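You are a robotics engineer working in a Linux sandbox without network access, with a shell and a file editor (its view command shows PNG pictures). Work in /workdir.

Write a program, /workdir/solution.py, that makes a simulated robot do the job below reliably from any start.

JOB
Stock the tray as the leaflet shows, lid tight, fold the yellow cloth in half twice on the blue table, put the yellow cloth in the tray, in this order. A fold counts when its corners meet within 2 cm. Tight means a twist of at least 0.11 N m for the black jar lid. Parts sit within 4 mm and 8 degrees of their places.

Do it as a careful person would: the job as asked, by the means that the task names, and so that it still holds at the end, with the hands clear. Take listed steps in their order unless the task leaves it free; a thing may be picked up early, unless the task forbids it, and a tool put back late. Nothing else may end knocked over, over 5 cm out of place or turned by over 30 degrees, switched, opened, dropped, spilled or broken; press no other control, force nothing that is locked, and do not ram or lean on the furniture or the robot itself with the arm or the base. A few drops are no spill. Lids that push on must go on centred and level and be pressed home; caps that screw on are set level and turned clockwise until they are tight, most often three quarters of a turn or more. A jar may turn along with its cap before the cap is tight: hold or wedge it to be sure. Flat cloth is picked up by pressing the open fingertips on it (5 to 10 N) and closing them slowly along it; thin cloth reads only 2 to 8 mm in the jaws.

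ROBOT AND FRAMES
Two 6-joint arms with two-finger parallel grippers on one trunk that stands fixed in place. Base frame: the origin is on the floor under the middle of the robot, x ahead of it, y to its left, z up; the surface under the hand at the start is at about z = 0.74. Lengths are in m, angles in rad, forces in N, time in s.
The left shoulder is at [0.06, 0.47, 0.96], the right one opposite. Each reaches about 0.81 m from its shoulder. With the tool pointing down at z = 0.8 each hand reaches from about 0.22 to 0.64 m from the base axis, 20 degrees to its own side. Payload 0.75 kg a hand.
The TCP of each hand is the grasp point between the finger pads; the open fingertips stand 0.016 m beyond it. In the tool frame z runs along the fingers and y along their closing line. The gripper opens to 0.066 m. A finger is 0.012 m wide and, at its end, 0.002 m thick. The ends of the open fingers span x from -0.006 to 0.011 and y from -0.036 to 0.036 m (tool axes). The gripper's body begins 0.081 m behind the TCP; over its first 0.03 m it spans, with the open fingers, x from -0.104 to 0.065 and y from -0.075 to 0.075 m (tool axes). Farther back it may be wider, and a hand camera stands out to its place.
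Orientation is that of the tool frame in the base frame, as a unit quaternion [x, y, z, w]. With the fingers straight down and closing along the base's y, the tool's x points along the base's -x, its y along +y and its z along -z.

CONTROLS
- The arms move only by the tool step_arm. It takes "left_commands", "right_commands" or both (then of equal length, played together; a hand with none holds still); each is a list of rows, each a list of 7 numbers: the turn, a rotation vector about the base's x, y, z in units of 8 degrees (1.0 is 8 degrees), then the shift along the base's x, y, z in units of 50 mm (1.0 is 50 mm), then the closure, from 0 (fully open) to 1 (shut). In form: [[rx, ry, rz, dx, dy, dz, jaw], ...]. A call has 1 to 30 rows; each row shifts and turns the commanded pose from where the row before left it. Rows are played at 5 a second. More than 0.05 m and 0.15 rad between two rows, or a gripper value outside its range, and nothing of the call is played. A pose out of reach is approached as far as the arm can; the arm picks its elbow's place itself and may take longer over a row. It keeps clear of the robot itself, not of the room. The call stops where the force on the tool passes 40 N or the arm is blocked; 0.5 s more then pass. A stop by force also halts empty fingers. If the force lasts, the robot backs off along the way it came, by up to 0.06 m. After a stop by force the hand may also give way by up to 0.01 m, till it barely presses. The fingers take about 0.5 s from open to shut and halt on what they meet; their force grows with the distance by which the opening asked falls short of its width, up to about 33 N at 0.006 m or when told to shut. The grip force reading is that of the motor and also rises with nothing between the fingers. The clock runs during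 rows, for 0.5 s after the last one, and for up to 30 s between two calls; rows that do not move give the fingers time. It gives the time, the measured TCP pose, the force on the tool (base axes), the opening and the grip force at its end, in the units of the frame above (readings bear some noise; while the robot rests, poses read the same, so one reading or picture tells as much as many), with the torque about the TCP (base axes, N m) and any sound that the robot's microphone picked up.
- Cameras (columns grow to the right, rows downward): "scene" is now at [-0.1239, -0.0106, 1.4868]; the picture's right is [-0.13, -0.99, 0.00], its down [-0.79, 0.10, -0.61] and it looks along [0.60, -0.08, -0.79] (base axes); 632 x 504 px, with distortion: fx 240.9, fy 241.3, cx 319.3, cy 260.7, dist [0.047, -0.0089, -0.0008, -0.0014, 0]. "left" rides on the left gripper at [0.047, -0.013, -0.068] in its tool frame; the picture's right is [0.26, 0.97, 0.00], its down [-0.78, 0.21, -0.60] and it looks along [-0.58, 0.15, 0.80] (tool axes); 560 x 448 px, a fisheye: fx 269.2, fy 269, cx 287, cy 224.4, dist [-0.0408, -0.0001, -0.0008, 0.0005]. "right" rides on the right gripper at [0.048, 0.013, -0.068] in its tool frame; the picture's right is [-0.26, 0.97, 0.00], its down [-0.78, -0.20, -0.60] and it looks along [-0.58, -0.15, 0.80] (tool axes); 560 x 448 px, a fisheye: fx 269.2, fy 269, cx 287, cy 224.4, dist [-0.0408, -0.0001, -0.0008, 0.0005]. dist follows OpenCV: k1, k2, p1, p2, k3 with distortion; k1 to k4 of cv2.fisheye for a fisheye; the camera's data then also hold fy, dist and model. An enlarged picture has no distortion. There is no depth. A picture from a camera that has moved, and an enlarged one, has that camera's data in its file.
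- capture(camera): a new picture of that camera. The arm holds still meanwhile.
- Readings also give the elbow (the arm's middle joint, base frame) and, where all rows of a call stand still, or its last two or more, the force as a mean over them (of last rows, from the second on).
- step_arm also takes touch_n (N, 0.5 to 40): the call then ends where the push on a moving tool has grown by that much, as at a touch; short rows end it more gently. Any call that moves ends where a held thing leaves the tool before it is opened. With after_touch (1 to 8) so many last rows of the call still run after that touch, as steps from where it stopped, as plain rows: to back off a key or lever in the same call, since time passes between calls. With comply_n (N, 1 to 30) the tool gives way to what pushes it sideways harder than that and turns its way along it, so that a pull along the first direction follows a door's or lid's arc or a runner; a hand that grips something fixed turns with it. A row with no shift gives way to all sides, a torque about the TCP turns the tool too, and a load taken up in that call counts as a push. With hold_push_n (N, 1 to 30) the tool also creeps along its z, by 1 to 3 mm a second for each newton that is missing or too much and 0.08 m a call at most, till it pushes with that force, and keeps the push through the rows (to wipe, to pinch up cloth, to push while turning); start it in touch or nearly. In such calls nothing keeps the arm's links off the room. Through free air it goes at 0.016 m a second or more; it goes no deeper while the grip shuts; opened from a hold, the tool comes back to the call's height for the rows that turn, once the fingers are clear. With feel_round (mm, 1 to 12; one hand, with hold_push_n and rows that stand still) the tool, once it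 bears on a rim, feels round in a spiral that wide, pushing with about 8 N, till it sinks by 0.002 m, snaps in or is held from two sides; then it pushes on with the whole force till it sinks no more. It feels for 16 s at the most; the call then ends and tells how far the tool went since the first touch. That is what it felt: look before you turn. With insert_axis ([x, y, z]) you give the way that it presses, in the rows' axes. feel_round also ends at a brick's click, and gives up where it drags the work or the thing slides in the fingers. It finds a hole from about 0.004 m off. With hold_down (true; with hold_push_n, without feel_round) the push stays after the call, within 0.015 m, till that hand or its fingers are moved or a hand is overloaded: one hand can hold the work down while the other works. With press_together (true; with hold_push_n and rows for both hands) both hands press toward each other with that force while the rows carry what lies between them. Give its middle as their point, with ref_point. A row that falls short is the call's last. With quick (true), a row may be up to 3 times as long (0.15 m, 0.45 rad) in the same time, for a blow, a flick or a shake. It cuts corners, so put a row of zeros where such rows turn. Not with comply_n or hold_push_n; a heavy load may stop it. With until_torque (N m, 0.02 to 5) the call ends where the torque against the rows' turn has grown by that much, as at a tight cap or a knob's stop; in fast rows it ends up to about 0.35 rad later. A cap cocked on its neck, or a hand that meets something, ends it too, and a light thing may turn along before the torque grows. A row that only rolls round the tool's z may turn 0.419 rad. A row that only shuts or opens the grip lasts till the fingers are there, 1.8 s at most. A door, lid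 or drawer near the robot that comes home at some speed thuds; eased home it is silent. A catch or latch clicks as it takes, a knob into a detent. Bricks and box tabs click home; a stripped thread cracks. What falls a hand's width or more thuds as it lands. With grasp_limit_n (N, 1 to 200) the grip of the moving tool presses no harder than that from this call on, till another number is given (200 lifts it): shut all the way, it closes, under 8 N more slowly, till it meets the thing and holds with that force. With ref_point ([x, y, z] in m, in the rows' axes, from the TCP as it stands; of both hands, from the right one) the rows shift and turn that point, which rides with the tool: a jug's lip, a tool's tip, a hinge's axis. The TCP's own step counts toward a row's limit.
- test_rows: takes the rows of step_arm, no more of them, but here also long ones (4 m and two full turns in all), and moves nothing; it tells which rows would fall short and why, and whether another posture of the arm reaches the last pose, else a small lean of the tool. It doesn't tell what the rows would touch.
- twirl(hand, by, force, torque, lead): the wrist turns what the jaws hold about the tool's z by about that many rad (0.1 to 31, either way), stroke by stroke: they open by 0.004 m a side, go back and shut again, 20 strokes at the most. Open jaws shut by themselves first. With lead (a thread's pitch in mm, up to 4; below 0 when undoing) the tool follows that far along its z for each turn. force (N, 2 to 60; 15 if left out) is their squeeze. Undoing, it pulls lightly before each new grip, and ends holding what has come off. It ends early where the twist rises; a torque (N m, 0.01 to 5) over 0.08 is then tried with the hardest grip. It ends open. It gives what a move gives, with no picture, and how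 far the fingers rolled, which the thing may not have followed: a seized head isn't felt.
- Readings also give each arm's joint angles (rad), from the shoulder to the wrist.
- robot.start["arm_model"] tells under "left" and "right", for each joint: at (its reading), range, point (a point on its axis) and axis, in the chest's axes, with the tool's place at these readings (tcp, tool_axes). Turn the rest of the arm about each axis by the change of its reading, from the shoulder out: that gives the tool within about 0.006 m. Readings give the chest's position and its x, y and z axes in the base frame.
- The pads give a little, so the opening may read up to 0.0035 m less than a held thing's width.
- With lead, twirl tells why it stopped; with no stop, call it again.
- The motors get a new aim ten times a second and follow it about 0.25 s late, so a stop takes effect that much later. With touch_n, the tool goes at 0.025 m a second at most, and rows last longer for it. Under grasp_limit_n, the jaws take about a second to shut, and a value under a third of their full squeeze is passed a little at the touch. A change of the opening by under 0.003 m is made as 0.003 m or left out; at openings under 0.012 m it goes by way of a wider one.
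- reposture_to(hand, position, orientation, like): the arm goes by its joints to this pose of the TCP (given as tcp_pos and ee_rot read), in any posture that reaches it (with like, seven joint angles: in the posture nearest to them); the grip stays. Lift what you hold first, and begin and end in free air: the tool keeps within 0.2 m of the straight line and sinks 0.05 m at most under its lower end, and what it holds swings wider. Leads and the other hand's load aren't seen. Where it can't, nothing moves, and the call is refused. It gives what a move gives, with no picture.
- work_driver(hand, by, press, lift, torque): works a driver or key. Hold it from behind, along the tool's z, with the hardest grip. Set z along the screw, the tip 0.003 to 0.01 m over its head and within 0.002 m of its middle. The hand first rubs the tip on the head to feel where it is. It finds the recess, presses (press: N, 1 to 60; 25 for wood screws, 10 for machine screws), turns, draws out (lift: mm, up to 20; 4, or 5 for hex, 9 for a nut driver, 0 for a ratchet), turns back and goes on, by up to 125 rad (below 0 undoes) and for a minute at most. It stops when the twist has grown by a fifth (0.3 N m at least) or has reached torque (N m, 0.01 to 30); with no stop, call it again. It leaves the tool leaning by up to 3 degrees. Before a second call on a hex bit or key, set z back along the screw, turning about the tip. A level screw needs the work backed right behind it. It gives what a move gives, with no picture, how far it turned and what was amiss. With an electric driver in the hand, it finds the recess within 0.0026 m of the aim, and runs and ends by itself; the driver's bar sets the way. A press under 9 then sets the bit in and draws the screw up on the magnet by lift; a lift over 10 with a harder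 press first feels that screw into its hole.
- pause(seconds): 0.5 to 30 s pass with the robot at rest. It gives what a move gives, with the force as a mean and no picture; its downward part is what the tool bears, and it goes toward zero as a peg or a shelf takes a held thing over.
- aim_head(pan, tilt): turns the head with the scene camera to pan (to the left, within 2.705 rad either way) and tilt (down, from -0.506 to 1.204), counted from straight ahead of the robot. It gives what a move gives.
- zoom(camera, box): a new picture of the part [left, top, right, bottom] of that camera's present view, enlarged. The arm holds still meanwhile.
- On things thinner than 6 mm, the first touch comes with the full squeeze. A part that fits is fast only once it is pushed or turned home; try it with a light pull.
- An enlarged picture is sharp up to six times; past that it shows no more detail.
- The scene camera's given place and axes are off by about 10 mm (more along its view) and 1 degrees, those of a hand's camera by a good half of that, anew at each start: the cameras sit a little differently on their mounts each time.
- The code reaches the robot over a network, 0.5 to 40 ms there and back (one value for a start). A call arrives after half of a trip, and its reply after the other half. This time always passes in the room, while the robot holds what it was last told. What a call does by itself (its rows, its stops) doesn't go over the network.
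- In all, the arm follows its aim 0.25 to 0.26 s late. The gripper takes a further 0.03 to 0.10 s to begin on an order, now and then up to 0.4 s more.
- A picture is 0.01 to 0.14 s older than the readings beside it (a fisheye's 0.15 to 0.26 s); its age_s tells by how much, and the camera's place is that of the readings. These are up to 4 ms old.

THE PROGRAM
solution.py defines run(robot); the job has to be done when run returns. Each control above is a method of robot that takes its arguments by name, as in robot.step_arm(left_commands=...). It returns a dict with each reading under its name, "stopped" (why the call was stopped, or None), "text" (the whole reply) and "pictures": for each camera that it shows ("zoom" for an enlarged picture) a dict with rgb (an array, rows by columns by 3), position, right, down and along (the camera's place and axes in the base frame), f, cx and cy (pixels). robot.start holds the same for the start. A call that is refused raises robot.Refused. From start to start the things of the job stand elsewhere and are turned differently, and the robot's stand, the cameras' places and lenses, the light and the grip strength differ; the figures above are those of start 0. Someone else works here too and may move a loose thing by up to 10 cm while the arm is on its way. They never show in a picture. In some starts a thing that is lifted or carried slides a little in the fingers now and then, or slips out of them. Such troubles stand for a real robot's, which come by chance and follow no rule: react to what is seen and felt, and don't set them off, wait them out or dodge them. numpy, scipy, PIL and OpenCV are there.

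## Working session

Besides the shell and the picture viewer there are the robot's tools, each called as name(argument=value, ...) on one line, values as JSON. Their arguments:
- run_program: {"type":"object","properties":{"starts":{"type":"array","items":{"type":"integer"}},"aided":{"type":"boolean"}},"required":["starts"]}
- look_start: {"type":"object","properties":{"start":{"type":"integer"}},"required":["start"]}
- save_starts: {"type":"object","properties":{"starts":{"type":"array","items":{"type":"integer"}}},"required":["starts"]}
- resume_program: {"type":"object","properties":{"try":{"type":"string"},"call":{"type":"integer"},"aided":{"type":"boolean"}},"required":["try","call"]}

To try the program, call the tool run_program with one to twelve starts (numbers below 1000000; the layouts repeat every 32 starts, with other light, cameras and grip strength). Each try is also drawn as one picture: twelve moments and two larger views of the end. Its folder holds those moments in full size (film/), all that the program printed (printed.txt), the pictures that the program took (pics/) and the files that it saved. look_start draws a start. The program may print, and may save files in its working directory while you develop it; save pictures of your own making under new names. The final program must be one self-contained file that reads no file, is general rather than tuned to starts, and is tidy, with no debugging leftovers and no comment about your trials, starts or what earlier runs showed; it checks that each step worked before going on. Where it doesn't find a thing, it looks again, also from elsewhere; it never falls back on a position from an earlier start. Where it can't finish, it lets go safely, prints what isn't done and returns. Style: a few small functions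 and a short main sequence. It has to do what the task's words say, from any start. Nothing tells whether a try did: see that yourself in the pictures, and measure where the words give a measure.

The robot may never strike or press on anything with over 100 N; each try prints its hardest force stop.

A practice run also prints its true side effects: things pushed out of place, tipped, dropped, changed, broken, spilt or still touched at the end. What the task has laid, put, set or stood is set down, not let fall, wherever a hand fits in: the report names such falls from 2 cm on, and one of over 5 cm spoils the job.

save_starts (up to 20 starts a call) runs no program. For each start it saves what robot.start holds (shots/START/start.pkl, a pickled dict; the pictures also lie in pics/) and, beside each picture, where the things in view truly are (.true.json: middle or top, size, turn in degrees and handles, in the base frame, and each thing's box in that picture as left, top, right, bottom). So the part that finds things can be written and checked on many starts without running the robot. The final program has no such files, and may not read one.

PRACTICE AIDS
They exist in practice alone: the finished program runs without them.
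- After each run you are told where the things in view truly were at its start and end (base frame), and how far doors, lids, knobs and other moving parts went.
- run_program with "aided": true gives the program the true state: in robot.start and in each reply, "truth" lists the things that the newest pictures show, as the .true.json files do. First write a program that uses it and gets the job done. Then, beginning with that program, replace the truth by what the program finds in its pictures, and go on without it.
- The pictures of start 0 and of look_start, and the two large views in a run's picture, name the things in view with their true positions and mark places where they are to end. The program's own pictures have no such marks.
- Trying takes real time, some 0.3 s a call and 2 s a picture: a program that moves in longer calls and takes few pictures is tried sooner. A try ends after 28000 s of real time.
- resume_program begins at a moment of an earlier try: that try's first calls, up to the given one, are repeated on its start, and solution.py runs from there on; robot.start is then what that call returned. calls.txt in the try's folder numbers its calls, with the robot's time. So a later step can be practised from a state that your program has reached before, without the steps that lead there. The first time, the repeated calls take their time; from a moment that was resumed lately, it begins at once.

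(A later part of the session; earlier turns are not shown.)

```bash
cd /workdir && cat src/80_cloth.py src/85_handling.py
```

```text
# ---------------------------------------------------------------- seeing the cloth

SIDE, THICK = 0.32, 0.002  # of the square cloth
INSET = 0.011  # how far from a corner its edge is pinched

Spot = namedtuple("Spot", "at out layers rim")  # a place, the way out over the rim (or zeros), and the rim round it
End = namedtuple("End", "pose width flaw")  # x points out of the middle of a square end; how far it is from square
Tip = namedtuple("Tip", "at sides doubt")  # the doubt is under 1.5 for a true corner lying flat


class Outline:
    """The cloth's outline on the table in one picture."""

    def __init__(self, bench, view, centre=(0.53, 0.1), radius=0.46, layers=1):
        grid = plane_grid(np.subtract(centre[:2], radius), np.add(centre[:2], radius), 0.001, TABLE + THICK * layers)
        pixels = view.project(grid)
        rgb = sample(view.smooth, pixels)
        yellow = (rgb[..., 0] + rgb[..., 1] - 2 * rgb[..., 2]) / (rgb.sum(-1) + 15) > 0.17
        shown = view.contains(pixels) & bench.on_table(grid, 0.002) & ~bench.tray.covers(grid - (0.012, 0, 0), 0.014)
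        yellow = cv2.morphologyEx(np.uint8(yellow & shown & (rgb.sum(-1) > 75)), cv2.MORPH_OPEN, np.ones((2, 2)), anchor=(0, 0))
        rims = cv2.findContours(largest(yellow > 0), cv2.RETR_EXTERNAL, cv2.CHAIN_APPROX_NONE)[0]
        if not rims or len(rims[0]) < 100:
            raise Trouble("the cloth was not found")
        j, i = rims[0][:, 0].T
        self.share, self.centre = cv2.contourArea(rims[0]) / 1e6 / SIDE ** 2, grid[i, j].mean(0)
        free = cv2.erode(np.uint8(shown), np.ones((5, 5)), borderValue=0)[i, j] & ~view.hidden(grid[i, j])
        along = np.cumsum(np.r_[0, length(np.diff(cv2.blur(grid[i, j], (1, 5)), axis=0))])
        even = np.searchsorted(along, np.arange(0, along[-1], 0.001))
        self.points, self.free, self.view, self.layers = grid[i, j][even], free[even] > 0, view, layers

    def tips(self):
        """The outline's pointed places."""
        points = self.points
        before, after = np.roll(points, 12, 0) - points, np.roll(points, -12, 0) - points
        sharp = (unit(before) * unit(after)).sum(1)
        peaks = sharp == np.max([np.roll(sharp, k) for k in range(-10, 11)], 0)
        for k in np.flatnonzero(peaks & (sharp > -0.7) & (np.cross(before, after)[:, 2] < 0)):
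            arms = [(k + way * np.arange(4, 24)) % len(points) for way in (1, -1)]
            if self.free[np.concatenate(arms)].all():
                middles = np.array([points[arm].mean(0) for arm in arms])
                sides = unit([np.linspace(-1, 1, len(arm)) @ (points[arm] - points[k]) for arm in arms])
                bent = max(np.cross(points[arm] - middle, side)[:, 2].std() for arm, middle, side in zip(arms, middles, sides))
                meet = middles[0] + sides[0] * np.linalg.lstsq(sides.T * [1, -1], middles[1] - middles[0], rcond=None)[0][0]
                blunt, angle = length(points - meet).min(), np.degrees(np.arccos(np.clip(sides[0] @ sides[1], -1, 1)))
                at = meet if blunt < 0.003 else points[k]
                doubt = max(blunt + 2 * bent - 0.003, 0) / 0.002 + abs(angle - 90) / 10 + self.creases(at, sides)
                yield Tip(at, sides, doubt)

    def creases(self, at, sides):
        """How strongly shadows of folds or other layers show just inside a tip."""
        patch = at + plane_grid((0.004, 0.004), (0.036, 0.036), 0.001, 0)[..., :2] @ sides
        shade = np.log(blur(sample(self.view.rgb, self.view.project(patch))[..., :2].sum(-1), 1.5) + 1)
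        return np.clip((np.percentile(np.hypot(*np.gradient(shade)), 95) - 0.01) / 0.015, 0, 2.5)

    def spot(self, at, out, around=0.045):
        return Spot(at, out, self.layers, self.points[length(self.points - at) < around][::round(around / 0.015)])

    def spots(self, tip):
        """The two places beside a tip where the fingers can close along one of its sides."""
        wide = max(abs(np.cross(*tip.sides)[2]), 0.6)
        return [self.spot(tip.at + INSET / wide * edge, -side) for edge, side in (tip.sides, tip.sides[::-1])]

    def on_end(self, end, side, inset):
        """The place on a square end this far from its left (1) or right (-1) corner, as seen from outside."""
        return self.spot(apply(end.pose, (0, side * (inset - end.width / 2), 0)), end.pose[:3, 0])

    def beside(self, tip, far):
        """The two places on the rim this far from a tip."""
        k = length(self.points - tip.at).argmin()
        runs = [self.points[(k + round(way * far * 1000) + np.array([-15, 0, 15])) % len(self.points)] for way in (1, -1)]
        return [self.spot(at, unit(np.cross(after - before, UP))) for before, at, after in runs]

    def bulge(self, start, end):
        """How far the rim keeps from the straight line between two of its places."""
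        return cKDTree(self.points).query(np.linspace(start, end, 12)[2:-2])[0].max()

    def shift_of(self, spot):
        """How far the rim round a spot has to be shifted to lie on this outline, and how well it then does."""
        shifts = plane_grid((-0.03, -0.03), (0.03, 0.03), 0.001, 0).reshape(-1, 3)
        rim = spot.rim[self.view.contains(self.view.project(spot.rim))]
        misses = np.minimum(cKDTree(self.points).query(rim + shifts[:, None])[0], 0.006).mean(1)
        best = (misses + 0.02 * length(shifts)).argmin()
        return shifts[best], misses[best]

    def end(self, out, depth=0.1):
        """The best fit of a square end that faces about this way."""
        fits = []
        for turn in np.radians(bearing(out) + np.arange(-40, 40.1, 0.5)):
            x, y, _ = apply(frame(turn=-turn * UP), self.points).T
            x, y = x[x > x.max() - depth], y[x > x.max() - depth]
            front, left, right = (np.median(v[v > v.max() - 0.015]) for v in (x, y, -y))
            misses = np.abs([x - front, y - left, y + right]).min(0)
            pose = frame(turn=turn * UP) @ frame((front, (left - right) / 2, self.centre[2]))
            fits.append((np.minimum(misses, 0.008).mean(), pose, left + right))
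        _, pose, width = min(fits, key=lambda fit: fit[0])
        edge = apply(pose, np.linspace(-0.5, 0.5, 30)[:, None] * (0, width, 0))
        return End(pose, width, cKDTree(self.points).query(edge)[0].max())


def see_cloth(bench, layers=1):
    return Outline(bench, bench.look(bench.spot(0.2, 0.3), 0.33), layers=layers)


# ---------------------------------------------------------------- handling the cloth

TIPS = np.array([0.002, 0, 0.016])  # the fingertips in tool axes
SPANS = {1: 0.03, 2: 0.044, 4: 0.05}  # by layers: how far apart the fingers are set down for a pinch
CREASE = 0.015  # how much of a bite stays in the crease when the fingers let go

Pick = namedtuple("Pick", "cost spot pose span")


def fingertips(arm):
    return apply(arm.pose, TIPS)


def level(point, height=0.0):
    return np.r_[point[:2], TABLE + height]


def holding(*arms):
    return all(arm.closure == 1 and arm.width > 0.0008 for arm in arms)


def heading_of(arm, turn=0.0):
    """The hand's heading after turning it by some degrees, as far as its wrist can roll all over the table."""
    ahead = bearing(arm.pose[:3, 3] - arm.shoulder)
    heading = ahead + wrapped(bearing(np.cross(arm.pose[:3, 1], UP)) - ahead) + turn
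    return np.clip(heading, -130 - 35 * arm.sign, 130 - 35 * arm.sign)


def reaching(arm, grip):
    """Tool pose for this pose of the fingertips, tilted outward as far as the reach needs."""
    axis = unit(np.cross(grip[:3, 3] - arm.shoulder, UP))
    poses = [nudged(grip, np.r_[0, 0, 0, np.radians(tilt) * axis]) @ frame(-TIPS) for tilt in range(0, 75, 3)]
    return next((pose for pose in poses if arm.stretch(pose) < REACH - 0.018), poses[-1])


def carry(grips, way, speed=0.2):
    """Take the cloth through the poses of the way, in which `grips` gives each hand's fingertips."""
    together({arm: [reaching(arm, pose @ grip) for pose in way] for arm, grip in grips.items()}, speed)
    if not holding(*grips) or any(length(fingertips(arm) - (way[-1] @ grip)[:3, 3]) > 0.025 for arm, grip in grips.items()):
        raise Trouble("the cloth could not be carried")


def draw_along(arm, points, turn=0.0, speed=0.2):
    carry({arm: tool((0, 0, 0), heading_of(arm, turn))}, [frame(point) for point in points], speed)


def pinching(bench, arm, spot, heading, lean, things):
    """A way to close the fingers at a spot: over the rim with the outer one on the table, or else both on the cloth."""
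    span = SPANS[spot.layers] if spot.out.any() else 0.06
    rise = THICK * (spot.layers - 0.4)
    centre = frame(level(spot.at + (0.008 - span / 2) * spot.out, rise / 2), rise / span * np.cross(UP, spot.out))
    toe = TIPS + (np.clip(lean / 800, -0.006, 0.007), 0, 0)  # a leaning finger stands on its corner
    pose = centre @ tool((0, 0, 0), heading, lean) @ frame(-toe)
    roll = abs(wrapped(heading - bearing(spot.at - arm.shoulder))) / 90
    cost = effort(arm, pose, span, things) if bench.on_table(spot.at + 0.008 * spot.out) else np.inf
    return Pick(cost + abs(lean) / 12 + roll ** 2, spot, pose, span)


def best_pinching(bench, arm, spots, headings=None, leans=(0, 10, 20, -10, -20, 28, 36)):
    things, best = bench.obstacles(), Pick(np.inf, None, None, None)
    for lean in leans:
        for spot in spots if abs(lean) / 12 < best.cost else ():
            picks = [pinching(bench, arm, spot, heading, lean, things) for heading in headings or bearing(spot.out) + np.array([90, -90])]
            best = min(best, *picks, key=lambda pick: pick.cost)
    return best


def sweep(picks):
    """Bear down on the open fingertips and close them; at a rim, the inner finger keeps its place."""
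    down = unit(sum(arm.way(-UP) for arm in picks)).tolist()
    play_both({arm: arm.rest(5) for arm in picks}, hold_push_n=7, insert_axis=down)
    rows = {}
    for arm, pick in picks.items():
        step, arm.bite = arm.nudge(-pick.spot.out * (arm.width / 2 + 0.004) / 6)[:6], arm.width - 0.008
        closures, arm.closure, arm.drive[1] = np.linspace(arm.closure, 1, 7)[1:], 1.0, 1
        rows[arm] = [step + [float(closure)] for closure in closures] + arm.rest(3)
    before = {arm: fingertips(arm) for arm in picks}  #DEV
    play_both(rows, hold_push_n=7, insert_axis=down)
    for arm, pick in picks.items(): trace("sweep", arm.side, arm.width, "moved", np.round(1000 * (fingertips(arm) - before[arm]), 1), "off", np.round(1000 * (before[arm] - apply(pick.pose, TIPS)), 1), arm.force)  #DEV
    together({arm: [raised(arm.pose, 0.008)] for arm in picks}, 0.1)


def pinch(bench, picks):
    """Pinch the cloth up with one or both hands, where their cameras find the spots; gives whether they hold it."""
    if any(pick.cost == np.inf for pick in picks.values()):
        return False
    for arm, pick in picks.items():
        arm.closure = 1 - pick.span / OPEN
        bench.travel(arm, arm.within_reach(pick.pose @ frame((0, 0, -0.09))))
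        radius = length(pick.spot.rim - pick.spot.at).max() + 0.05
        shift, miss = Outline(bench, arm.look(), pick.spot.at, radius, pick.spot.layers).shift_of(pick.spot)
        trace("spot", arm.side, pick.spot.at, np.round(shift * 1000), round(miss * 1000, 1))  #DEV
        picks[arm] = pick._replace(pose=shifted(pick.pose, shift))
        arm.move(raised(picks[arm].pose, 0.03))
        arm.lower(raised(picks[arm].pose, 0.004 + 0.001 * pick.spot.layers))
    sweep(picks)
    # a loop with a flat top keeps the fingers apart and lets its inner layer go: take a deeper bite
    again = {arm: pick for arm, pick in picks.items() if pick.spot.layers == 2 and pick.spot.out.any() and arm.width > 0.0065 or not holding(arm)}
    for arm, pick in again.items():
        arm.grip(pick.span + 0.01)
        arm.move(raised(shifted(pick.pose, -0.005 * pick.spot.out), 0.005), speed=0.08)
    if again:
        sweep(again)
    for arm, pick in picks.items(): arm.look(); trace("pinch", arm.side, pick.spot.at, round(bearing(pick.spot.out)), np.round(pick.pose[:3, 2], 2), "width", arm.width, "again" if arm in again else "", "tips", fingertips(arm), "truth", cloth_truth(arm))  #DEV
    return holding(*picks)


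def release(*arms, width=0.04):
    for arm in arms:
        arm.closure = 1 - width / OPEN
    poses = {arm: raised(arm.pose, width / 2 * abs(arm.pose[2, 1])) for arm in arms}  # a tilted hand's lower finger sinks
    together({arm: [pose] * 4 + [arm.within_reach(pose @ frame((0, 0, -up))) for up in (0.04, 0.1)] for arm, pose in poses.items()}, 0.12)


def put_down(bench):
    """Whatever the hands still hold of the cloth, lay it on the free table."""
    for arm in bench.arms[::-1]:
        if holding(arm) and not (arm is bench.right and holding(bench.left)):
            way = [level(fingertips(arm), 0.4), bench.spot(0.12, 0.15, 0.4), bench.spot(0.25, 0.22 + 0.1 * arm.sign, 0.04)]
            together({arm: [reaching(arm, tool(point, heading_of(arm))) for point in way]})
        release(arm)
        bench.park(arm)


def aside(bench, y, least):
    """How far from the tray to work so as to be at this y between the arms, but at least so far."""
    return max(y - bench.spot(0, 0)[1], least)


def between(bench):
    """The level pose between the two pinches whose y axis points from the right one to the left one."""
    left, right = map(fingertips, bench.arms)
    return frame((left + right) / 2, np.radians(bearing(left - right) - 90) * UP)


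def lay(bench, grips, stage, path):
    """Hang the cloth over the path's first (x, z) in the stage's axes, and draw its lower part along the table."""
    start, way = between(bench), [stage @ frame((x, 0, z)) for x, z in path]
    start[2, 3] = max(start[2, 3] + 0.1, TABLE + 0.14)
    carry(grips, [nudged(start, part * gap(start, way[0])) for part in np.linspace(0, 1, 5)] + way[1:2])
    carry(grips, way[2:], 0.12)


def lay_over_edge(bench, grips, y, drop):
    """Let the cloth hang by this drop before the table, and draw it over the near edge."""
    path = (0.07, drop + 0.05), (-0.03, drop + 0.03), (-0.03, drop - 0.05), (0.1, drop - 0.09), (drop - 0.025, 0.11)
    lay(bench, grips, frame(bench.spot(0, y), turn_of(bench.desk)), path)


def lay_out(bench, margin, drop):
    """Lay the cloth out from whatever the hands hold; the right one keeps this margin from the tray."""
    yaw, span = bearing(bench.desk[:3, 0]), min(length(fingertips(bench.left) - fingertips(bench.right)), 0.34)
    turn = wrapped(yaw - bearing(between(bench)[:3, 0]))
    trace("apart", round(span, 3), round(turn))  #DEV
    lay_over_edge(bench, {arm: tool((0, arm.sign * span / 2, 0), heading_of(arm, turn) - yaw) for arm in bench.arms}, margin + span / 2, drop)


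def set_down(bench):
    """Draw the cloth out to its end, lower it as far as there is room for the hands, and open the right one."""
    things, paths = bench.obstacles(), {}
    for arm in bench.arms:
        poses = [reaching(arm, tool(level(fingertips(arm) + (0.12 - z) * 0.7 * bench.desk[:3, 0], z), heading_of(arm)))
                 for z in np.arange(0.02, 0.1, 0.01)]
        paths[arm] = [next((pose for pose in poses if clearance(pose, 0.05, things) > 0.008), arm.pose)]
    together(paths, 0.12)
    release(bench.right)


# ---------------------------------------------------------------- spreading the cloth

def shake_out(bench, anchor):
    """Lift the cloth by a tip with the left hand, let it hang, and draw it out on the table, keeping hold.

    What lies farthest from where it was held before (the anchor) is likely to be a corner. Gives the tip's doubt."""
    arm, way, outline = bench.left, unit(bench.spot(0.3, 0.4) - bench.spot(0, 0)), see_cloth(bench)
    tips, choices = list(outline.tips()), []
    fars = [0.2 if anchor is None else length(tip.at - anchor) for tip in tips]
    for tip, far in zip(tips, fars):
        pick = best_pinching(bench, arm, outline.spots(tip))
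        doubt = min(tip.doubt, 1) if far > max(0.25, max(fars) - 0.02) else tip.doubt + 1
        choices.append((pick.cost / 4 + doubt + 5 * (far < 0.12), doubt, pick))
    for _, doubt, pick in sorted(choices, key=lambda c: c[0])[:4]:
        if pinch(bench, {arm: pick}):
            start = bench.spot(0.03, aside(bench, -0.135, 0.02))
            draw_along(arm, [level(fingertips(arm), 0.04), level((pick.spot.at + outline.centre) / 2, 0.25)])
            path = [(0.12, 0.48), (0, 0.48), (0.03, 0.44), (0.13, 0.39), (0.29, 0.23), (0.445, 0.04), (0.465, 0.02)]
            turn = wrapped(2 * (bearing(way) - bearing(pick.spot.out))) / 2
            draw_along(arm, [level(start + far * way, z) for far, z in path], turn, 0.17)
            return doubt
    raise Trouble("the cloth could not be picked up")


def best_chord(bench, outline, anchor):
    """The picks by which the cloth is likeliest to hang open, with none for the left hand if it keeps its anchor.

    Gives them with the doubts that the left and the right one are at corners, or None if no pair will do."""
    left, right = bench.arms
    tips, weight, best = list(outline.tips()), np.clip(3 * (1 - outline.share), 0.3, 1.5), (11, None)
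    lefts = [({left: best_pinching(bench, left, outline.spots(tip))}, tip) for tip in tips] + [({}, anchor)] * bool(anchor)
    for tip in tips:
        pick = best_pinching(bench, right, outline.spots(tip))
        for picks, other in lefts:
            chord = other.at - tip.at
            far, doubts = length(chord), min(tip.doubt, 3) + min(other.doubt, 3)
            if far > 0.35 and other is anchor and outline.share < 0.7:  # opposite corners would fold it in two
                side = best_pinching(bench, right, outline.beside(tip, 0.09))
                best = min(best, (side.cost / 4 + doubts + 2, ({right: side}, other.doubt, 3)), key=lambda b: b[0])
            if 0.18 < far < 0.35 and chord @ bench.desk[:3, 1] > -0.05:
                cost = pick.cost / 4 + sum(p.cost / 4 + 1.5 for p in picks.values()) + weight * doubts
                cost += abs(far - 0.305) / 0.04 + outline.bulge(tip.at, other.at) / 0.01 + 4 * (far < 0.29 and outline.share > 0.6)
                best = min(best, (cost, ({**picks, right: pick}, other.doubt, tip.doubt)), key=lambda b: b[0])
    trace("chord", round(best[0], 1), best[1] and [p.spot.at for p in best[1][0].values()], best[1] and best[1][1:])  #DEV
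    return best[1]


def free_edge(bench, outline):
    """The picks at the two ends of the cloth's near edge, if that lies flat, whole and within reach."""
    end = outline.end(-bench.desk[:3, 0], 0.06)
    trace("step", round(outline.share, 2), "end", round(end.width, 3), round(end.flaw, 3), round(bearing(end.pose[:3, 0])))  #DEV
    if outline.share > 0.6 and abs(end.width - SIDE) < 0.02 and end.flaw < 0.02:
        picks = {arm: best_pinching(bench, arm, [outline.on_end(end, arm.sign, INSET)], [bearing(end.pose[:3, 0]) - 90])
                 for arm in bench.arms}
        return picks if all(pick.cost < np.inf for pick in picks.values()) else None


def spread(bench):
    """Open the cloth out until one of its edges lies free towards the robot; gives the picks at its two ends."""
    left, doubt, lays = bench.left, 3, 0
    for _ in range(16):
        bench.park(*[arm for arm in bench.arms if not holding(arm)])
        outline, anchor = see_cloth(bench), Tip(level(fingertips(left)), None, doubt) if holding(left) else None
        snap(bench, "spread", outline)  #DEV
        edge = free_edge(bench, outline)
        chord = best_chord(bench, outline, anchor) if not edge and lays < 4 else None
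        if anchor and (not chord or left in chord[0]):
            release(left)
        if edge:
            return edge
        if not chord:
            bench.park()
            doubt, lays = shake_out(bench, anchor and anchor.at), 0
        elif pinch(bench, chord[0]):
            margin, drop = (0.05, 0.29) if chord[2] < 2 or outline.share > 0.7 else (0.1, 0.26)
            lay_out(bench, aside(bench, -0.11, margin), drop)
            set_down(bench)
            doubt, lays = chord[1] + 0.5, lays + 1
        else:
            release(*chord[0])
            lays += 0.5
    raise Trouble("the cloth could not be spread out")


# ---------------------------------------------------------------- folding the cloth

def take_end(bench, picks, most, stances):
    """Pinch an end of the cloth with both hands; gives their grips, at most so far apart, with these headings and leans."""
    if not pinch(bench, picks):
        raise Trouble("the cloth could not be picked up")
    span = min(length(fingertips(bench.left) - fingertips(bench.right)) + 0.004, most)
    return {arm: tool((0, arm.sign * span / 2, 0), *stance) for arm, stance in zip(bench.arms, stances)}


def fold_back(bench, grips, layers, sideways):
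    """Bring the held end back onto the one that trails on the table, and let go; gives the cloth's outline."""
    held, outline = between(bench), see_cloth(bench, layers)
    end = outline.end(-held[:3, 0])
    snap(bench, "lay", outline)  #DEV
    trace("trailing", layers, round(end.width, 3), round(end.flaw, 3), round(bearing(end.pose[:3, 0])), apply(inv(end.pose), held[:3, 3]).round(3), end.pose[:3, 3].round(4))  #DEV
    if abs(end.width - SIDE / layers) > 0.02 or end.flaw > 0.022 or apply(inv(end.pose), held[:3, 3])[0] > -0.15:
        raise Trouble("the cloth did not lie flat")
    goal = end.pose @ frame((0, -sideways(end), 0), np.pi * UP)
    carry({arm: shifted(grip, (arm.bite - CREASE, 0, 0)) for arm, grip in grips.items()},
          [goal @ frame((x, 0, z)) for x, z in ((0.13, 0.11), (0.05, 0.065), (0, 0.004 + 0.004 * layers))], 0.1)
    snap(bench, "held")  #DEV
    release(*grips, width=SPANS[layers])
    bench.park()
    return see_cloth(bench, 2 * layers)


def first_fold(bench):
    """Fold the cloth sideways, so that its corners meet on the left and its ends face to and from the robot."""
    grips = take_end(bench, spread(bench), SIDE - 2 * INSET, ((90, 0), (90, 0)))
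    lay_over_edge(bench, grips, aside(bench, 0.06, 0.2), 0.3)
    snap(bench, "rubbed")  #DEV
    stage = frame(bench.spot(0.185, aside(bench, 0.05 + 0.4 * bench.desk[0, 3], 0.205)), turn_of(bench.desk) - np.pi / 2 * UP)
    grips[bench.right] = nudged(grips[bench.right], np.r_[0, 0, 0, 0, 0.33, 0])  # out of the left one's way
    lay(bench, grips, stage, ((-0.035, 0.325), (-0.025, 0.28), (0.1, 0.21), (0.185, 0.16)))
    outline = fold_back(bench, grips, 1, lambda end: 0)
    snap(bench, "fold1", outline)  #DEV
    return outline


def second_fold(bench, outline):
    """Fold the strip with the hands leaning apart, so that its corners meet near the robot."""
    end, insets, stances = outline.end(-bench.desk[:3, 0], 0.25), (0.022, 0.012), ((90, -15), (-90, -15))
    trace("strip", round(outline.share, 3), round(end.width, 3), round(end.flaw, 3), round(bearing(end.pose[:3, 0])), end.pose[:3, 3].round(4))  #DEV
    if VARIANT["middle"]:
        spots = [outline.spot(apply(end.pose, (-0.157, arm.sign * (inset - end.width / 2), 0)), 0 * UP, 0.2) for arm, inset in zip(bench.arms, insets)]
    else:
        spots = [outline.on_end(end, arm.sign, inset) for arm, inset in zip(bench.arms, insets)]
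    picks = {arm: best_pinching(bench, arm, [spot], [bearing(end.pose[:3, 0]) + 180 + heading], (lean, lean - 6, lean - 12))
             for arm, spot, (heading, lean) in zip(bench.arms, spots, stances)}
    grips, y = take_end(bench, picks, SIDE / 2 - sum(insets), stances), aside(bench, -0.01, 0.115)
    snap(bench, "gathered")  #DEV
    if VARIANT["middle"]:
        lay(bench, grips, frame(bench.spot(0, y), turn_of(bench.desk)), ((0.07, 0.18), (-0.03, 0.17), (-0.03, 0.13), (0.06, 0.11), (0.15, 0.05), (0.185, 0.016)))
        snap(bench, "held")  #DEV
        release(*grips, width=0.025)
        bench.park()
        outline = see_cloth(bench, 4)
    else:
        lay_over_edge(bench, grips, y, 0.285)
        outline = fold_back(bench, grips, 2, lambda end: end.width / 2 - insets[0] + 0.004 - grips[bench.left][1, 3])
    snap(bench, "fold2", outline)  #DEV
    return outline


def stow(bench, outline):
    """Draw the folded cloth by its last crease round and over the tray's wall, so that its layers stay flat."""
    arm, end = bench.right, outline.end(bench.desk[:3, 0])
    spot = outline.on_end(end, 1, end.width / 2)
    if not pinch(bench, {arm: best_pinching(bench, arm, [spot], [bearing(spot.out) + 90], (12, 20, 28))}):
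        raise Trouble("the folded cloth could not be picked up")
    well, height = bench.tray.pose @ frame((*Tray.WELL, 0)), 0.05
    (x, y, _), yaw = apply(inv(well), spot.at - SIDE / 4 * spot.out), np.radians(wrapped(bearing(spot.out) - bearing(well[:3, 0])))
    way = [frame((x - x * np.sin(a), y + x - x * np.cos(a), height), (yaw * (1 - a / 1.57) - a) * UP) for a in np.linspace(0, 1.57, 6)]
    way += [frame((0, y, z), -1.57 * UP) for y, z in ((0.03, height), (-0.005, 0.02))]
    carry({arm: tool((SIDE / 4 - arm.bite, 0, 0), 90, 12)}, [well @ pose for pose in way], 0.08)
    release(arm, width=0.05)
```

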